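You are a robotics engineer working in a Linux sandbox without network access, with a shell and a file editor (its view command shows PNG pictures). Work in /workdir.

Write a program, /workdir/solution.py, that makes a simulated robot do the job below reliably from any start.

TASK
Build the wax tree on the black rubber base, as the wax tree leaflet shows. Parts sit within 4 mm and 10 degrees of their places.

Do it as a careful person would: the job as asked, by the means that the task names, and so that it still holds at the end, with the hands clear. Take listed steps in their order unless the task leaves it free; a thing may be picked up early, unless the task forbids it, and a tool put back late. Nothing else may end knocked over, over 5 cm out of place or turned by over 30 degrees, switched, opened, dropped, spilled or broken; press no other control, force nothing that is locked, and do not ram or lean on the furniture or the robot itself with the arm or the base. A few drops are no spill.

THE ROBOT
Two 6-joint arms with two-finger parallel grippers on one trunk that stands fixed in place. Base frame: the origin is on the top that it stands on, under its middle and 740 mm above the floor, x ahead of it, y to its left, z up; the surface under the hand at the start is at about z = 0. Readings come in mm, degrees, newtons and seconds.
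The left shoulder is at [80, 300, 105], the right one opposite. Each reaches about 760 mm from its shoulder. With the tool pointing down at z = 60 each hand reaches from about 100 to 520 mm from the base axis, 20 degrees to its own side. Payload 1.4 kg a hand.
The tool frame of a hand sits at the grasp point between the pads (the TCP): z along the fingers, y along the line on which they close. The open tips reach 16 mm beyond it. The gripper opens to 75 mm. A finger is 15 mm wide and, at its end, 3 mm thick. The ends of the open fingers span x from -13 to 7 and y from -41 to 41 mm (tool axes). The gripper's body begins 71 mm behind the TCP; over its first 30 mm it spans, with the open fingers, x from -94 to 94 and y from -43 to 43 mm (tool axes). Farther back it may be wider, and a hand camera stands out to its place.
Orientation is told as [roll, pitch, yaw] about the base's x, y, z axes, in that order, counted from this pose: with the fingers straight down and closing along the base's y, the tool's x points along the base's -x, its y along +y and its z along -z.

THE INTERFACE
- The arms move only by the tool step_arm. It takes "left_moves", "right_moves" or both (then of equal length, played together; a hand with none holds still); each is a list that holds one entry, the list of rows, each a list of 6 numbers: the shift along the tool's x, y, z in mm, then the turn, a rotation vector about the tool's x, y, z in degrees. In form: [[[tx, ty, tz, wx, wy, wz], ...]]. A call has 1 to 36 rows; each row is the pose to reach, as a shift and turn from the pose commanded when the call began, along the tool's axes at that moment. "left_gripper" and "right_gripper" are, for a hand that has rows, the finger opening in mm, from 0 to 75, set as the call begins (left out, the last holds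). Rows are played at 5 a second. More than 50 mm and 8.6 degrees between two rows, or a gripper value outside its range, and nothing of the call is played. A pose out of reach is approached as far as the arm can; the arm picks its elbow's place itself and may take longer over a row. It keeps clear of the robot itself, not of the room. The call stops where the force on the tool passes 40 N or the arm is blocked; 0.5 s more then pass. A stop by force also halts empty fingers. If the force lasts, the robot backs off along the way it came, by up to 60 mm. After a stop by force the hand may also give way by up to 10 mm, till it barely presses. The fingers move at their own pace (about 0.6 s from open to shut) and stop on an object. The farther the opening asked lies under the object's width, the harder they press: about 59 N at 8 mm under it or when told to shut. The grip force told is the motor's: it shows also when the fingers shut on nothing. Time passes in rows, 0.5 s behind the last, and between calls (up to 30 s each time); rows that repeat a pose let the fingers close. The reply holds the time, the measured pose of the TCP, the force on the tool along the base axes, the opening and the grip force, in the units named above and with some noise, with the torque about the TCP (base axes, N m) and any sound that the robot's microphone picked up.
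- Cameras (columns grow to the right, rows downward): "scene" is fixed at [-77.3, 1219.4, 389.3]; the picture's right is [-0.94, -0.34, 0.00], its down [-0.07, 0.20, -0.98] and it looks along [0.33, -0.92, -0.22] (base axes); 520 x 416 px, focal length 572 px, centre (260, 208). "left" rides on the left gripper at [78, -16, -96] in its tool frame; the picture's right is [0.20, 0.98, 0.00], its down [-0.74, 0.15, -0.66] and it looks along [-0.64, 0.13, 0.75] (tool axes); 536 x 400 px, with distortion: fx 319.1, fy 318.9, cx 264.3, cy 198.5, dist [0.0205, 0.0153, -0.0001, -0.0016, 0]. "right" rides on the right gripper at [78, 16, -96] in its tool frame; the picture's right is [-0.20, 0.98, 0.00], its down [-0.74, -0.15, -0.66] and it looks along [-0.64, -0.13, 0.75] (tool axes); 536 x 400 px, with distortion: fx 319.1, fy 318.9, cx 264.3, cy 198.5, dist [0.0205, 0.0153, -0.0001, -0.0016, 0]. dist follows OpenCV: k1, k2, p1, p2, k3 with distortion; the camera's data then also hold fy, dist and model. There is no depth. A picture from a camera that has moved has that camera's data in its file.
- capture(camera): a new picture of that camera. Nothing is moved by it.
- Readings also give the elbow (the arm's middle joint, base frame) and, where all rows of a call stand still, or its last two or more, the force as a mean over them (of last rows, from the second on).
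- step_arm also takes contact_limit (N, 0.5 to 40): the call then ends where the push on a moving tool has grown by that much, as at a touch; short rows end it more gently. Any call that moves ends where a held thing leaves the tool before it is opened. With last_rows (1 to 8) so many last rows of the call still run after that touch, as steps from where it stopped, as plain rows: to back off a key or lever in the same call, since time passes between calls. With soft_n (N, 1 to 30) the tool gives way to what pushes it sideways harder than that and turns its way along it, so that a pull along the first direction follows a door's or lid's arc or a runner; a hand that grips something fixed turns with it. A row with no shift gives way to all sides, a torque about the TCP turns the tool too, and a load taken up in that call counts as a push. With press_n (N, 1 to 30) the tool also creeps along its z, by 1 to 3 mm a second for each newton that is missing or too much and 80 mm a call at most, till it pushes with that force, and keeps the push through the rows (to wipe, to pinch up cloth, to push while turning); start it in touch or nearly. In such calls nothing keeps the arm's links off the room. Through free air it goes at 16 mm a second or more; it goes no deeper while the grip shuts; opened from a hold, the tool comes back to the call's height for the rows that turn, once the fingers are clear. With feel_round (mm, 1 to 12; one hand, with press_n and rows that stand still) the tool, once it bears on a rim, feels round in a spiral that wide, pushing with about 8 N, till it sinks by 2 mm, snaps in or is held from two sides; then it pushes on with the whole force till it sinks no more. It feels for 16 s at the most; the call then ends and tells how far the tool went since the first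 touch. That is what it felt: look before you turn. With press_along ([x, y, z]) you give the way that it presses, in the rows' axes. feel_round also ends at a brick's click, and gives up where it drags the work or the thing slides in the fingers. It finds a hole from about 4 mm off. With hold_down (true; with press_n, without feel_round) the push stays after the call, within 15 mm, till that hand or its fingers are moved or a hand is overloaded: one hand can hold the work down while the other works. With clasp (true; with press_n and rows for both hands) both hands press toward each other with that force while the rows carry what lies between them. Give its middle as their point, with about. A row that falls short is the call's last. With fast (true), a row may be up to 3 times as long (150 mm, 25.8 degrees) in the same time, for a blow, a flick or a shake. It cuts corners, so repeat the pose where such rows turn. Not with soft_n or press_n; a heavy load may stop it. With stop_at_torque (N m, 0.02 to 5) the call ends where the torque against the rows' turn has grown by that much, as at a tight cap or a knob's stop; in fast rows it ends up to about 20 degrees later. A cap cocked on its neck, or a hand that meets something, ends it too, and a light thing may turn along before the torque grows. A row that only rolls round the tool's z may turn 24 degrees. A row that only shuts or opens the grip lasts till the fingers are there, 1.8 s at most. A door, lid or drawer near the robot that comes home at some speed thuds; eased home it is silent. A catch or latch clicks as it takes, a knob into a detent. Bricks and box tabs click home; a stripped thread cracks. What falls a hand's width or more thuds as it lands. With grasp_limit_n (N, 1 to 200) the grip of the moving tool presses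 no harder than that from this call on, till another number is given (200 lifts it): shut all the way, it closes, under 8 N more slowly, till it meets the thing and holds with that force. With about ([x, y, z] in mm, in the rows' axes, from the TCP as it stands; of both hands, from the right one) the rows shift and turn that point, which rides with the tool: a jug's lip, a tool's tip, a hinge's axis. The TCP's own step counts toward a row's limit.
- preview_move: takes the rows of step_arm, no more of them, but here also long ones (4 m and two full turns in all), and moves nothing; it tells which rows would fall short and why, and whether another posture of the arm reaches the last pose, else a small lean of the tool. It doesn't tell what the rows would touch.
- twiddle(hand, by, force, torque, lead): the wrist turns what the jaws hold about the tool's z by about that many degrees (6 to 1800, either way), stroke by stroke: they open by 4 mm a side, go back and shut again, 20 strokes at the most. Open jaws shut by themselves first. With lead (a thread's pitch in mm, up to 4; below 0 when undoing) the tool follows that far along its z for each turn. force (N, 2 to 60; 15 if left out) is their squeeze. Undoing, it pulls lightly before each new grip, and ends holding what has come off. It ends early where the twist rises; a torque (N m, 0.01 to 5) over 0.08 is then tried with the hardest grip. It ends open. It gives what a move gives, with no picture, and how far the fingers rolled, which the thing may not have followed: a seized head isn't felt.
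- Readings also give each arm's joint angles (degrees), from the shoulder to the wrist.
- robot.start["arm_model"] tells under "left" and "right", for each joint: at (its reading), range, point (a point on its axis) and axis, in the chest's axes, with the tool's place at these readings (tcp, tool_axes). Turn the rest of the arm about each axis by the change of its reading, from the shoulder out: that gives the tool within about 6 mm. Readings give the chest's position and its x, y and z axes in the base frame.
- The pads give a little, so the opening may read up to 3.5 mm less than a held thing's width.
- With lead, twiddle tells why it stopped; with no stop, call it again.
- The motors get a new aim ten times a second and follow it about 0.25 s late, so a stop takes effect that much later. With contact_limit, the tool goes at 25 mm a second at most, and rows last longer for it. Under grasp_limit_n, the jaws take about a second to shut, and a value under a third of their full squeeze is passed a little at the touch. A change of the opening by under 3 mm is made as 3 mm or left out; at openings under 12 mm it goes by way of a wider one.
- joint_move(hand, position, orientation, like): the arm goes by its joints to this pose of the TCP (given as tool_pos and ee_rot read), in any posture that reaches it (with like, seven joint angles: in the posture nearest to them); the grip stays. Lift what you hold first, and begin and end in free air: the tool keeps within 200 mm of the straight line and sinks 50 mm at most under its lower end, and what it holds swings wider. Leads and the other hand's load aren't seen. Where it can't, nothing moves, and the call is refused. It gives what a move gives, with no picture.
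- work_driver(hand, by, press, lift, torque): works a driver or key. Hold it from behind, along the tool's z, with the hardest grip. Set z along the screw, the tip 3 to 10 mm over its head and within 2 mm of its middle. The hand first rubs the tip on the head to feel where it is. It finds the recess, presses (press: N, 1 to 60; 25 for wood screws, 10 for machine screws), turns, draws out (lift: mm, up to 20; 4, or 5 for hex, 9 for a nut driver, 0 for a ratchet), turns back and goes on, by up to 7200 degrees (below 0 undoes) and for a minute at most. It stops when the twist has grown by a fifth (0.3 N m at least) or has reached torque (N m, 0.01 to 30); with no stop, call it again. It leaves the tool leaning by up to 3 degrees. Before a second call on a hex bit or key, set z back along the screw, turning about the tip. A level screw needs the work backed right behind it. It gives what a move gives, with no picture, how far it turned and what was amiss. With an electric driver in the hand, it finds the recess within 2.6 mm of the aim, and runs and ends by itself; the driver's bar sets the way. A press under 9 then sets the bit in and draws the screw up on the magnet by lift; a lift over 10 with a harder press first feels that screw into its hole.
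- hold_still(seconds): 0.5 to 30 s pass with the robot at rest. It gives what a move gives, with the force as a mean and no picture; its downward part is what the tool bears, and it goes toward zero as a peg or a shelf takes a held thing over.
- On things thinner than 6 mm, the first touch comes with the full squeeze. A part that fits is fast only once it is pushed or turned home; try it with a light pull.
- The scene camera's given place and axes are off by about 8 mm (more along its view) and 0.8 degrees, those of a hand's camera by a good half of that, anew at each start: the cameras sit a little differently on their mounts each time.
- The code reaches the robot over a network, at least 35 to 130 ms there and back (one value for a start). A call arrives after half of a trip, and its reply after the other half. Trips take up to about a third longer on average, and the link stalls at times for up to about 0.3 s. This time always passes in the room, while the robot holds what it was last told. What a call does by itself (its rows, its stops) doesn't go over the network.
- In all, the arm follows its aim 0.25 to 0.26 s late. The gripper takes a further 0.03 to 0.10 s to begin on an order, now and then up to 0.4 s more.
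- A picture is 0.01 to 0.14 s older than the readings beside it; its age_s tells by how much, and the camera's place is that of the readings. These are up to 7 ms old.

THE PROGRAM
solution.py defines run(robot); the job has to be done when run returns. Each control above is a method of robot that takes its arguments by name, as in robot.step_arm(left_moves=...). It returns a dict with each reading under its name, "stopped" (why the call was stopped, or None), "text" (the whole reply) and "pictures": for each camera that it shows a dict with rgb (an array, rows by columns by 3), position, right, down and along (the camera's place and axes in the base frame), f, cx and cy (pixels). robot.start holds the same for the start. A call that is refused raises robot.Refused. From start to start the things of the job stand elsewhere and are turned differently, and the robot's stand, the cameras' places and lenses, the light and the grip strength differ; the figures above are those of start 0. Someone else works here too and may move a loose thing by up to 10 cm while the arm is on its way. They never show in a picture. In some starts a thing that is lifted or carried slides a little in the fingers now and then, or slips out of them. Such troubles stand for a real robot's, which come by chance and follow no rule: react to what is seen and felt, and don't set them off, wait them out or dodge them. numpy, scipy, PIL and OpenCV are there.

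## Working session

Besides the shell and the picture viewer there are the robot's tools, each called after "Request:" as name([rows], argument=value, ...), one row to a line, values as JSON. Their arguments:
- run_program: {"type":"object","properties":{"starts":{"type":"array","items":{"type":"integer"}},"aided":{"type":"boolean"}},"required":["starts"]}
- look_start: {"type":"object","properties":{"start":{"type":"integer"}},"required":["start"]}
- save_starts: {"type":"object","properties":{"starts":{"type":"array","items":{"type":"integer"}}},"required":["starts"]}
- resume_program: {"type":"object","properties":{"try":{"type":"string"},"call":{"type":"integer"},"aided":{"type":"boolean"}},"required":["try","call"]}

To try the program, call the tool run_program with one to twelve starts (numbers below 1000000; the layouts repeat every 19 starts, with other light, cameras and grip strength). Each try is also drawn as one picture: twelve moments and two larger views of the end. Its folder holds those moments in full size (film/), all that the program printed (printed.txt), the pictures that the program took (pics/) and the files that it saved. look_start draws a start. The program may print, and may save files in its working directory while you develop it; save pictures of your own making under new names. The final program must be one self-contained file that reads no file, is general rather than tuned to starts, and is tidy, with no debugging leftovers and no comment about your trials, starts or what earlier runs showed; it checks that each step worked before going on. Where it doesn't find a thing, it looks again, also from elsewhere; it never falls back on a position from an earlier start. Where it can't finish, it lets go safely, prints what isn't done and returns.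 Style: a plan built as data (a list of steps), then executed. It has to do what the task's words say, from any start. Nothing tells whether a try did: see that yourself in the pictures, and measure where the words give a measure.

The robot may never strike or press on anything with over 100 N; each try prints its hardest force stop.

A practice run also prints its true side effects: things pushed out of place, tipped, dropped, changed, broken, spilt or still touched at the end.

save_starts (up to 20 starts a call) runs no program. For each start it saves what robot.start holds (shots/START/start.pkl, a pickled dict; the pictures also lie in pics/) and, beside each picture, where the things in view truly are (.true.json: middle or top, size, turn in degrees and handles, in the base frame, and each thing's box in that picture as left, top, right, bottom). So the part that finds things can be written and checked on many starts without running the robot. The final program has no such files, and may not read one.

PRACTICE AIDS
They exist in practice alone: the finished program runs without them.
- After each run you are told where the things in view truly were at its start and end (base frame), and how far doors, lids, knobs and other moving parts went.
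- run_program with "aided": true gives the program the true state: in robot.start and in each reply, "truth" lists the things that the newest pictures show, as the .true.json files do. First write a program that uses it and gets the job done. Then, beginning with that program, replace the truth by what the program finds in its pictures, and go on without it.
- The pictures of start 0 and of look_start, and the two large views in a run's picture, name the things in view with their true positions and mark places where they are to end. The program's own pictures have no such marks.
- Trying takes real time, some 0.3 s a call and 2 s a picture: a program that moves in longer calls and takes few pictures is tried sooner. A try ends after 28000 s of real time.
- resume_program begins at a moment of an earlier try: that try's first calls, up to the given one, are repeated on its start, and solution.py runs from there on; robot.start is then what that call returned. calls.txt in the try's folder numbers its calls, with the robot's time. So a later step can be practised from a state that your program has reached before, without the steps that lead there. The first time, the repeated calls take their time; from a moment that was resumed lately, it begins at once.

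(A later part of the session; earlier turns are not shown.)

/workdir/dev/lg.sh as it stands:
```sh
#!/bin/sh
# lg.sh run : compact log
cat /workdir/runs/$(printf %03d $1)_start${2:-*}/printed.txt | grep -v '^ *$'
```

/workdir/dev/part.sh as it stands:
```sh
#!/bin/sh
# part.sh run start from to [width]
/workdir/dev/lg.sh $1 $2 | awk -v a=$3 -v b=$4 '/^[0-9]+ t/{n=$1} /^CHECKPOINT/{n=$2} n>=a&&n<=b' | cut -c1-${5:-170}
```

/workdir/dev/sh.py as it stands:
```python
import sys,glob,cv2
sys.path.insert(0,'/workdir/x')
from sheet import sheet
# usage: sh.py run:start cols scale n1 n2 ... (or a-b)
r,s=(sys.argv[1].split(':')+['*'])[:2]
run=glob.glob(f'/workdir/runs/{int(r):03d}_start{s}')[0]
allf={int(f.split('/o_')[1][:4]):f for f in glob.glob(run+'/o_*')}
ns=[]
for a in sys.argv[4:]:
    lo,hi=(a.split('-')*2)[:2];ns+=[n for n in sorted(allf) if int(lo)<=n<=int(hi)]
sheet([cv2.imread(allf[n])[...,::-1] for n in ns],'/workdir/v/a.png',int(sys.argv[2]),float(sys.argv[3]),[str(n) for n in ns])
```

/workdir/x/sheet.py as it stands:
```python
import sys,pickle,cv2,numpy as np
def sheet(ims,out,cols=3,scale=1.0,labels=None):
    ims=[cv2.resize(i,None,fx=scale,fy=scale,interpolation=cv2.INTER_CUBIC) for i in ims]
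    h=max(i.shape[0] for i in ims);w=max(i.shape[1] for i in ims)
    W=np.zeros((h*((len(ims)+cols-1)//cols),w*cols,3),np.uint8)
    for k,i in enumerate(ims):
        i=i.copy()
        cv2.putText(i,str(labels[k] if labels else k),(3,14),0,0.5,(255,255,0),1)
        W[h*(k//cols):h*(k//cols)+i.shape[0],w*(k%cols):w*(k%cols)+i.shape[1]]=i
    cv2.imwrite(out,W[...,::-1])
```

```bash
cd /workdir; sh dev/part.sh 47 81 700 741 210 | grep -v -E 'error|nudge' | head -70; cd dev; python3 sh.py 47:81 3 0.5 709 713 717 720 722 724
```

```text
700 t803.1 look r wh0.91/209/2 wh0.97/66/1 cr1.00/108/2 cr*0.98/48/2 ri1.00/22/2 ri0.84/19/2 ri0.84/58/11 cr0.96/80/3 ri0.97/39/1 ri0.94/19/1 dr1.00/25/0 cr0.94/77/2 cr1.00/43/1
      in seat [ 0.97  0.12 13.03 -0.18 -1.13  0.47] sd [0.25 0.07 0.16] on [324.33 -26.7   83.6   -0.13  -0.06 -69.11]
701 t803.1 look l wh0.87/107/1 wh0.90/41/1 cr0.84/49/3 ri0.95/40/2 crMISS crMISS ri0.97/30/1 ri1.00/19/1 cr*0.69/26/5 cr0.64/25/1 ri0.88/28/0 ri0.88/26/3
      in seat [ 0.94  0.14 13.04 -0.09 -1.08  0.34] sd [0.2  0.07 0.13] on [324.34 -26.7   83.59  -0.12  -0.07 -69.11]
703 t804.6 look r wh0.91/209/2 wh0.98/66/0 cr0.99/107/1 cr*1.00/49/2 ri1.00/24/4 ri0.90/21/2 ri0.89/57/11 cr0.95/78/2 ri0.94/37/1 ri0.94/19/2 dr1.00/25/0 cr0.94/77/2 cr1.00/44/3
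      in seat [ 0.32  0.11 12.8  -0.2  -0.92  0.51] sd [0.23 0.07 0.15] on [324.33 -26.7   83.59  -0.15  -0.05 -69.12]
704 t804.6 look l wh0.88/106/1 wh0.83/41/1 cr0.84/49/2 ri0.95/41/2 crMISS crMISS ri0.97/31/1 ri1.00/19/1 ri0.92/28/0 ri0.88/25/2
      in seat [ 0.33  0.11 12.8  -0.19 -0.92  0.51] sd [0.23 0.07 0.14] on [324.34 -26.7   83.59  -0.15  -0.06 -69.12]
      SINK 8.0 [-0.03  1.5   0.06 -0.05  0.08  0.  ] F [-0.6 -0.7 -0.6]
706 t806.8 look r wh0.88/211/0 wh0.96/78/1 cr0.98/117/7 ri0.97/65/3 cr*0.97/35/2 ri0.92/36/3 ri0.89/54/7 cr0.99/79/3 ri0.77/47/2 ri1.00/21/0 dr1.00/27/0 cr0.99/80/1 cr0.97/35/2
      in seat [-0.07  0.12  3.07 -0.32  0.97  0.54] sd [0.38 0.13 0.17] on [324.27 -26.68  83.54  -0.25   0.07 -69.16]
707 t806.8 look l wh0.89/105/2 wh0.90/41/0 cr0.81/48/3 ri0.95/41/1 crMISS crMISS ri1.00/30/1 ri1.00/19/1 ri0.92/27/0 ri0.85/26/3
      in seat [-0.05  0.12  3.06 -0.29  1.01  0.54] sd [0.37 0.13 0.17] on [324.32 -26.69  83.56  -0.21   0.01 -69.14]
      grip (np.float64(8.899999999999999),) 9.3 0.0
      grip (np.float64(17.6),) 17.4 0.2
710 t809.5 look r wh0.90/192/0 wh0.97/79/0 cr0.98/114/5 ri0.97/63/2 cr0.87/69/7 ri0.92/37/3 ri0.87/53/6 cr0.99/82/4 ri0.83/44/2 ri1.00/21/1 dr1.00/27/1 cr0.99/82/1
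      in seat [-0.41 -0.23 -0.37 -2.23  6.03  2.83] sd [0.51 0.14 0.22] on [324.26 -26.81  83.56  -0.26   0.05 -69.16]
711 t809.5 look l wh0.85/108/1 wh0.90/41/1 cr0.88/49/4 ri0.97/39/1 crMISS ri1.00/30/1 ri1.00/19/1 ri0.92/27/0 ri0.84/25/2
      in seat [-0.34 -0.24 -0.41 -2.21  6.04  2.84] sd [0.48 0.14 0.21] on [324.31 -26.74  83.53  -0.2    0.   -69.14]
      glide right [42.  6. 89. 52. -3.  2.] err [-0.07  0.12 -0.31  0.29  0.04 -0.11] [340. -53. 170.] F [ 0.8 -0.2 -0.3]
713 t812.3 look r wh0.96/122/0 cr0.97/29/1 cr0.98/55/1 cr1.00/67/3 ri0.96/26/1 dr1.00/22/1 dr0.90/20/2 dr0.85/20/1 cr1.00/37/0 cr0.94/37/2
      in seat [-0.45 -0.29 -0.42 -2.28  6.17  2.71] sd [0.42 0.13 0.24] on [324.41 -26.7   83.54  -0.26  -0.   -69.09]
714 t812.3 look l wh0.89/106/1 wh0.79/42/1 cr0.88/49/4 ri0.97/39/2 crMISS ri0.97/30/1 ri1.00/19/1 ri0.92/29/1 ri0.84/25/2
      in seat [-0.45 -0.28 -0.43 -2.28  6.19  2.71] sd [0.42 0.13 0.24] on [324.36 -26.77  83.58  -0.22  -0.04 -69.1 ]
      glide left [  0. -28. 110.  84.   0.   0.] err [-0.01 -0.1   0.21 -0.18 -0.13 -0.2 ] [194. 300. 185.] F [ 0.   0.  -1.3]
      glide right [ 55.  -1.  82.  76.  11. -26.] err [ 0.14  0.09 -0.47  0.23 -0.08  0.29] [213. -54. 224.] F [0.4 0.9 1.2]
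717 t821.5 look r wh0.97/101/0 wh0.95/45/1 ba1.00/25/1 cr0.98/48/1 cr1.00/41/0 ri1.00/34/1 ri0.97/32/2 wh0.96/78/1 cr0.96/48/2 ri1.00/29/2 cr0.94/18/3 ri1.00/15/1 dr1.00/17/0 dr1.00/18/1 dr1.00/18/1 dr0.94/18/1
CHECKPOINT 717
TREE bu +0/0 | wh -1/0 | ri -0/6 +2/6 +0/7 -5/6 +3/7 | wh -1/0 | cr +17/0 +2/0 +3/7 +3/4 -10/7
STRAIGHTEN 717 crescent [ 0.34 -0.43  0.1  16.56]
PICK 717 left crescent(294.6,-19.1,86.5 y91 l0.3 e21 m0) width 6 tilt 40
      glide right [ -0. -28. 110.  84.   0.   0.] err [ 0.49  0.03  0.18 -0.11 -0.19  0.33] [ 190. -299.  184.] F [ 0.6  0.5 -0.7]
      glide left [-44.   9.  86.  55. -32.  45.] err [-0.07  0.05 -0.08 -0.23  0.11  0.11] [295. -14. 178.] F [0.9 0.2 0.8]
720 t831.8 look l wh0.95/115/3 cr0.98/50/2 cr1.00/72/2 cr0.96/85/0 cr1.00/56/4 cr0.90/39/1 ri0.86/22/3 le1.00/51/2
      in seat [-0.26 -0.22 -0.43  0.05  0.09 16.55] sd [0.05 0.03 0.03] on [324.4  -26.82  83.55  -0.17  -0.05 -69.04]
      glide left [-44.   8.  95.  47. -32.  45.] err [ 0.01  0.18 -0.02  0.06  0.17 -0.05] [295. -13. 145.] F [2.  0.8 0.2]
722 t833.8 look l wh0.90/178/2 wh0.94/52/1 cr1.00/87/3 cr1.00/84/2 ri0.93/28/2 cr0.99/92/2 ri0.89/37/2 ri1.00/51/3 cr0.68/58/3 cr0.97/38/1 ri0.89/41/3 ri0.89/18/2 le1.00/52/0 st1.00/16/1
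      in seat [-0.26 -0.23 -0.43  0.04  0.09 16.56] sd [0.05 0.03 0.03] on [324.41 -26.8   83.52  -0.13  -0.01 -69.02]
      glide left [-44.   8. 101.  41. -32.  45.] err [-0.   -0.05  0.13 -0.    0.2  -0.01] [295. -12. 117.] F [0.2 0.8 0.2]
724 t835.7 look l wh0.88/154/2 wh0.99/128/1 cr0.88/91/3 ri0.97/131/3 crMISS cr0.98/95/1 ri0.96/57/3 ri0.99/75/1 cr0.94/31/2 ri0.94/33/1 ri0.90/31/1 le1.00/52/1
      in seat [-0.26 -0.23 -0.43  0.05  0.09 16.57] sd [0.05 0.03 0.03] on [324.43 -26.78  83.5   -0.12  -0.02 -69.03]
STRAIGHTENED 724 crescent [ 0.34 -0.43  0.1  16.57]
Trying again: the crescent is not where it should be.
      glide left [-44.   8.  91.  51. -32.  45.] err [ 0.01 -0.09  0.26 -0.05 -0.08  0.12] [294. -12. 161.] F [-0.2 -0.2 -0.2]
727 t839.1 look l wh0.95/160/2 cr0.98/81/2 cr1.00/85/0 ri1.00/19/2 cr1.00/54/2 cr1.00/36/1 ri0.86/29/2 le1.00/51/1 cr0.96/84/0
729 t840.1 look r ba1.00/26/1 st0.94/53/1
CHECKPOINT 729
TREE bu +0/0 | wh -1/0 | ri -0/7 +2/6 +0/7 -5/6 +3/7 | wh -1/0 | cr +17/0 +2/0 +3/6 +3/4 -10/7
STRAIGHTEN 729 crescent [ 0.35 -0.43  0.1  16.57]
PICK 729 left crescent(294.7,-19.0,86.5 y92 l0.2 e22 m0) width 6 tilt 40
      glide left [-44.   9.  86.  55. -32.  45.] err [ 0.02 -0.41  0.35 -0.23  0.11  0.07] [295. -12. 180.] F [-1.1  1.2 -0.5]
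731 t841.9 look l wh0.93/117/1 cr1.00/38/4 cr0.99/85/4 cr0.97/80/1 cr1.00/59/1 cr0.89/37/1 ri0.92/24/1 le1.00/51/1
      in seat [-0.26 -0.23 -0.43  0.04  0.09 16.57] sd [0.05 0.03 0.03] on [324.45 -26.78  83.52  -0.11  -0.01 -69.02]
      glide left [-44.   8.  94.  47. -32.  45.] err [ 0.04  0.14  0.21 -0.07  0.04  0.13] [295. -12. 144.] F [ 1.3 -1.   0.4]
733 t843.9 look l wh0.91/175/2 wh0.98/51/1 cr1.00/86/1 cr1.00/74/2 ri0.91/35/3 cr0.97/92/1 ri0.90/40/2 ri0.98/49/1 cr0.69/59/2 cr0.97/40/1 ri0.86/44/3 ri0.89/19/1 le1.00/52/1 st1.00/15/2
      in seat [-0.26 -0.23 -0.43  0.03  0.09 16.58] sd [0.05 0.03 0.03] on [324.46 -26.78  83.51  -0.1    0.01 -69.02]
      glide left [-44.   8. 101.  41. -32.  45.] err [-0.02 -0.12 -0.15  0.44  0.19 -0.06] [295. -11. 118.] F [-0.1 -0.6 -0.2]
735 t845.8 look l wh0.95/159/2 wh0.98/134/0 cr0.87/95/4 ri0.99/119/3 crMISS cr0.99/95/3 ri0.91/54/4 ri1.00/74/1 cr1.00/33/3 ri0.94/33/1 ri0.96/27/2 le1.00/52/1
      in seat [-0.26 -0.23 -0.43  0.03  0.09 16.58] sd [0.05 0.03 0.03] on [324.46 -26.77  83.5   -0.09   0.01 -69.03]
STRAIGHTENED 735 crescent [ 0.35 -0.43  0.1  16.58]
Trying again: the crescent is not where it should be.
      glide left [-44.   8.  90.  51. -32.  45.] err [ 0.09  0.03 -0.31  0.19 -0.1   0.12] [295. -12. 165.] F [0.5 0.2 0. ]
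738 t849.2 look l wh0.95/161/2 cr0.99/87/2 cr1.00/90/1 cr0.98/59/1 cr0.97/39/1 ri0.89/28/4 le1.00/51/1 cr0.99/85/0
740 t850.2 look r ba1.00/27/1 st0.94/53/1
CHECKPOINT 740
TREE bu +0/0 | wh -0/0 | ri -0/7 +1/7 +0/7 -5/6 +3/7 | wh -1/0 | cr +17/0 +2/0 +2/6 +3/4 -10/7
STRAIGHTEN 740 crescent [ 0.67 -0.34  6.52 -9.85]
PICK 740 left crescent(323.3,3.7,86.5 y-7 l6.5 e19 m0) width 6 tilt 27
      glide left [-43.   3.  89.  54. -26.  36.] err [ 0.06 -0.31  0.23 -0.04 -0.06  0.23] [294.   8. 201.] F [ 1.1 -0.9  1.3]
      glide left [-54.  13.  78.  63.  23. -48.] err [ 0.05  0.36 -0.63  0.5  -0.02  0.01] [316.   3. 181.] F [-0.8 -0.3  0.6]
```

View /workdir/v/a.png

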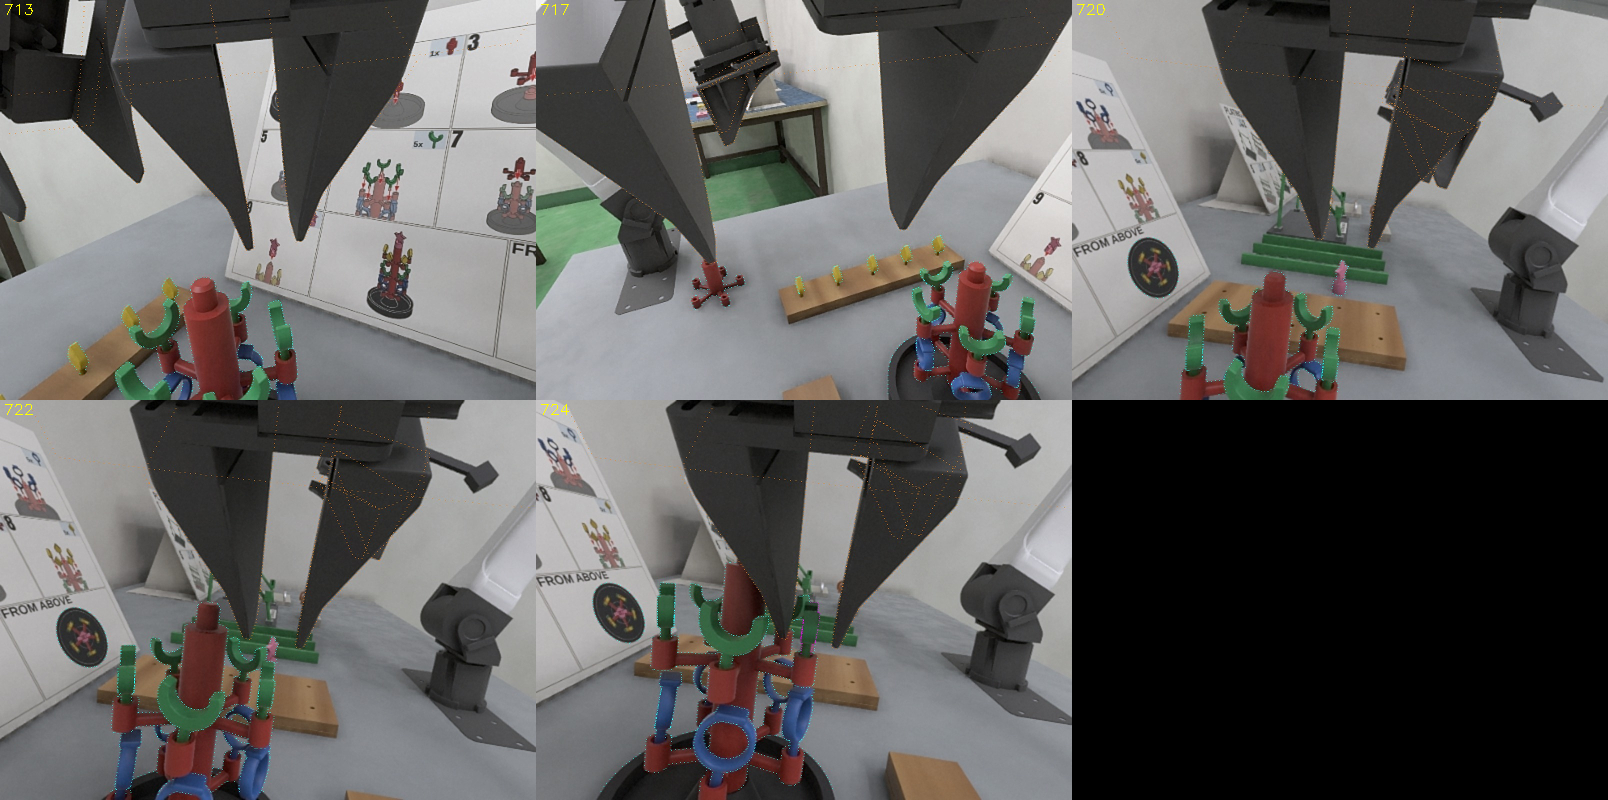

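```bash
cd /workdir; sh dev/part.sh 47 93 499 600 190 | grep -v -E 'error|nudge|glide|TREE|CHECK' | head -64; cd dev; python3 sh.py 47:93 3 0.5 504-513 529-536; echo; sh part.sh 47 92 940 1040 150 | grep -E 'TREE|PICK'
```

```text
499 t570.3 look l wh1.00/68/1 wh0.94/35/1 ba1.00/27/0 dr1.00/21/1 ri0.95/41/1 ri0.98/42/1 cr0.96/26/1 ri1.00/17/1
      in seat [-0.22  0.   -0.52 -0.07 -0.33 -0.95] sd [0.25 0.14 0.14] on [334.36 -32.47  83.68  -0.02  -0.04   1.01]
choose cost 12  0.1 s
PICK 499 right crescent(442.4,-358.5,5.0 y1 l0.1 e2 m0) width 6 tilt 30
502 t578.6 look r 0.91/90/274 0.91/90/42 cr0.91/90/12
504 t580.6 look r crMISS
Trying again: the crescent is not where it should be.
506 t581.5 look l wh1.00/70/2 wh0.91/35/1 ba1.00/26/0 dr1.00/21/2 ri0.95/41/1 ri0.98/43/1 cr0.96/26/1 ri1.00/15/1
509 t584.8 look r cr0.64/50/6
choose cost 19  0.1 s
PICK 509 right crescent(432.5,-357.4,4.9 y1 l8.8 e2 m0) width 6 tilt 15
511 t587.2 look r cr0.79/53/7
513 t589.2 look r 
Trying again: the crescent is not in sight.
515 t590.2 look l wh1.00/70/1 wh0.88/34/1 ba1.00/26/0 dr1.00/21/1 cr0.93/14/3 ri0.95/41/1 ri0.98/42/1 cr0.96/26/1 ri1.00/16/2
518 t593.7 look r cr0.74/61/7 0.76/42/14 0.92/25/1 NEW ['crescent(405.8,-355.9,5.0 y0 l0.2 e1 m0)', 'crescent(456.8,-549.5,5.0 y125 l0.0 e1 m0)']
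choose cost 26  0.1 s
PICK 518 right crescent(434.6,-356.8,5.4 y1 l9.5 e2 m0) width 6 tilt -5
520 t596.2 look r 
522 t598.2 look r 
Trying again: the crescent is not in sight.
524 t599.2 look l wh1.00/70/1 wh0.88/34/0 ba1.00/26/0 dr1.00/21/0 cr0.93/14/3 ri0.95/41/1 ri0.98/42/1 cr0.96/26/1 ri1.00/14/1
527 t602.5 look r cr0.66/64/7 0.80/80/5 NEW ['crescent(438.9,-518.4,57.0 y-62 l66.0 e1 m0)']
choose cost 29  0.1 s
PICK 527 right crescent(434.7,-356.9,5.4 y1 l9.7 e2 m0) width 6 tilt 30
529 t605.9 look r 
531 t607.8 look r crMISS
Trying again: the crescent is not where it should be.
533 t608.8 look l wh0.99/71/1 wh0.97/34/1 ba1.00/26/0 dr1.00/21/0 cr0.93/14/3 ri0.95/41/1 ri0.98/42/1 cr0.96/26/1 ri1.00/15/1
536 t612.1 look r cr0.74/43/6
choose cost 35  0.3 s
PICK 536 right crescent(434.9,-356.9,5.3 y1 l9.7 e2 m0) width 6 tilt -5
538 t615.4 look r 
540 t617.2 look r crMISS
Trying again: the crescent is not where it should be.
542 t618.2 look l wh1.00/71/1 wh0.94/34/1 ba1.00/26/0 dr1.00/21/1 cr0.93/14/3 ri0.95/41/1 ri0.98/42/1 cr0.96/26/1 ri1.00/15/1
545 t621.5 look r 0.87/77/86 cr0.87/77/18 0.78/79/5 NEW ['crescent(434.6,-512.7,56.0 y-61 l58.6 e1 m0)']
choose cost 37  0.1 s
PICK 545 right crescent(440.9,-357.2,5.4 y-0 l8.3 e2 m0) width 6 tilt 30
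547 t624.6 look r 
549 t626.6 look r crMISS
Trying again: the crescent is not where it should be.
551 t627.6 look l wh0.99/71/1 wh0.94/34/1 ba1.00/28/0 dr1.00/21/1 cr0.93/14/3 ri0.95/41/1 ri0.98/42/1 cr0.96/26/1 ri1.00/15/1
554 t630.9 look r 
556 t634.0 look r cr0.98/44/2 cr0.78/45/13
choose cost 45  0.1 s
PICK 556 right crescent(437.7,-357.3,5.0 y-0 l8.2 e2 m0) width 6 tilt -10
558 t636.4 look r cr0.64/74/10
560 t638.2 look r crMISS
Trying again: the crescent is not where it should be.
562 t639.2 look l wh0.99/72/0 wh0.91/34/1 ba1.00/28/0 dr1.00/21/0 cr0.93/14/3 ri0.95/41/1 ri0.98/42/1 cr0.96/26/1 ri1.00/15/1
565 t642.5 look r cr0.67/70/8 0.81/75/26 NEW ['crescent(425.1,-489.4,58.3 y118 l87.8 e1 m0)']
choose cost 46  0.1 s
PICK 565 right crescent(438.0,-357.5,5.0 y0 l8.2 e2 m0) width 6 tilt 30
567 t645.8 look r crMISS
Trying again: the crescent is not where it should be.
569 t646.8 look l wh0.99/72/0 wh0.94/34/1 ba0.97/29/0 dr1.00/21/0 cr0.93/14/3 ri0.95/41/1 ri0.98/42/1 cr0.96/26/1 ri1.00/15/0
571 t647.9 look r crMISS
573 t652.2 look r wh1.00/32/1 ba1.00/46/0 wh0.88/36/3 cr0.97/32/3 cr1.00/34/2 le1.00/49/8 ri0.89/38/3 ri0.95/41/2 cr1.00/27/1 0.95/58/215 0.95/58/29 cr0.95/58/9 0.94/48/8 0.98/41/1 NEW ['cre
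choose cost 52  0.2 s
PICK 573 right crescent(440.5,-358.3,5.0 y0 l5.7 e2 m0) width 6 tilt 35
575 t656.5 look r 0.90/71/171 0.90/71/46 cr0.90/71/15
577 t658.7 look r crMISS
Trying again: the crescent is not where it should be.

TREE bu -0/0 | wh -2/0 | ri -1/0 -2/0 -4/8 +3/7 +5/8 | wh -2/0 | cr +0/0 +3/0 -1/1 -1/0 +0/0 | wh +1/0 | dr +2/1 -4/8 -1/0 +0/7
PICK 950 left drop(400.7,298.9,5.0 y91 l0.2 e15 m0) width 6 tilt 25
TREE bu -0/0 | wh -1/0 | ri -1/0 -2/0 -4/8 +3/7 +5/8 | wh -2/0 | cr +0/0 +3/0 -1/1 -1/0 +0/0 | wh +1/0 | dr +1/0 -4/8 +5/1 -1/0 -0/7
TREE bu -0/0 | wh -1/0 | ri -1/0 -2/0 -4/8 +3/7 +5/8 | wh -2/0 | cr +0/0 +3/0 -1/1 -1/0 +0/0 | wh +1/0 | dr +1/0 -4/8 +5/1 -1/0 -0/7
PICK 992 left star(198.9,-31.9,-0.0 y146 l0.1 e7 m0) width 7 tilt 15
TREE bu -0/0 | wh +0/0 | ri -1/0 -2/0 -4/8 +3/7 +5/8 | wh -2/0 | cr +0/0 +3/0 -1/1 -1/0 +0/0 | wh +0/1 | dr -1/5 -5/8 +9/3 -1/5 -0/7 | st +3/0
```

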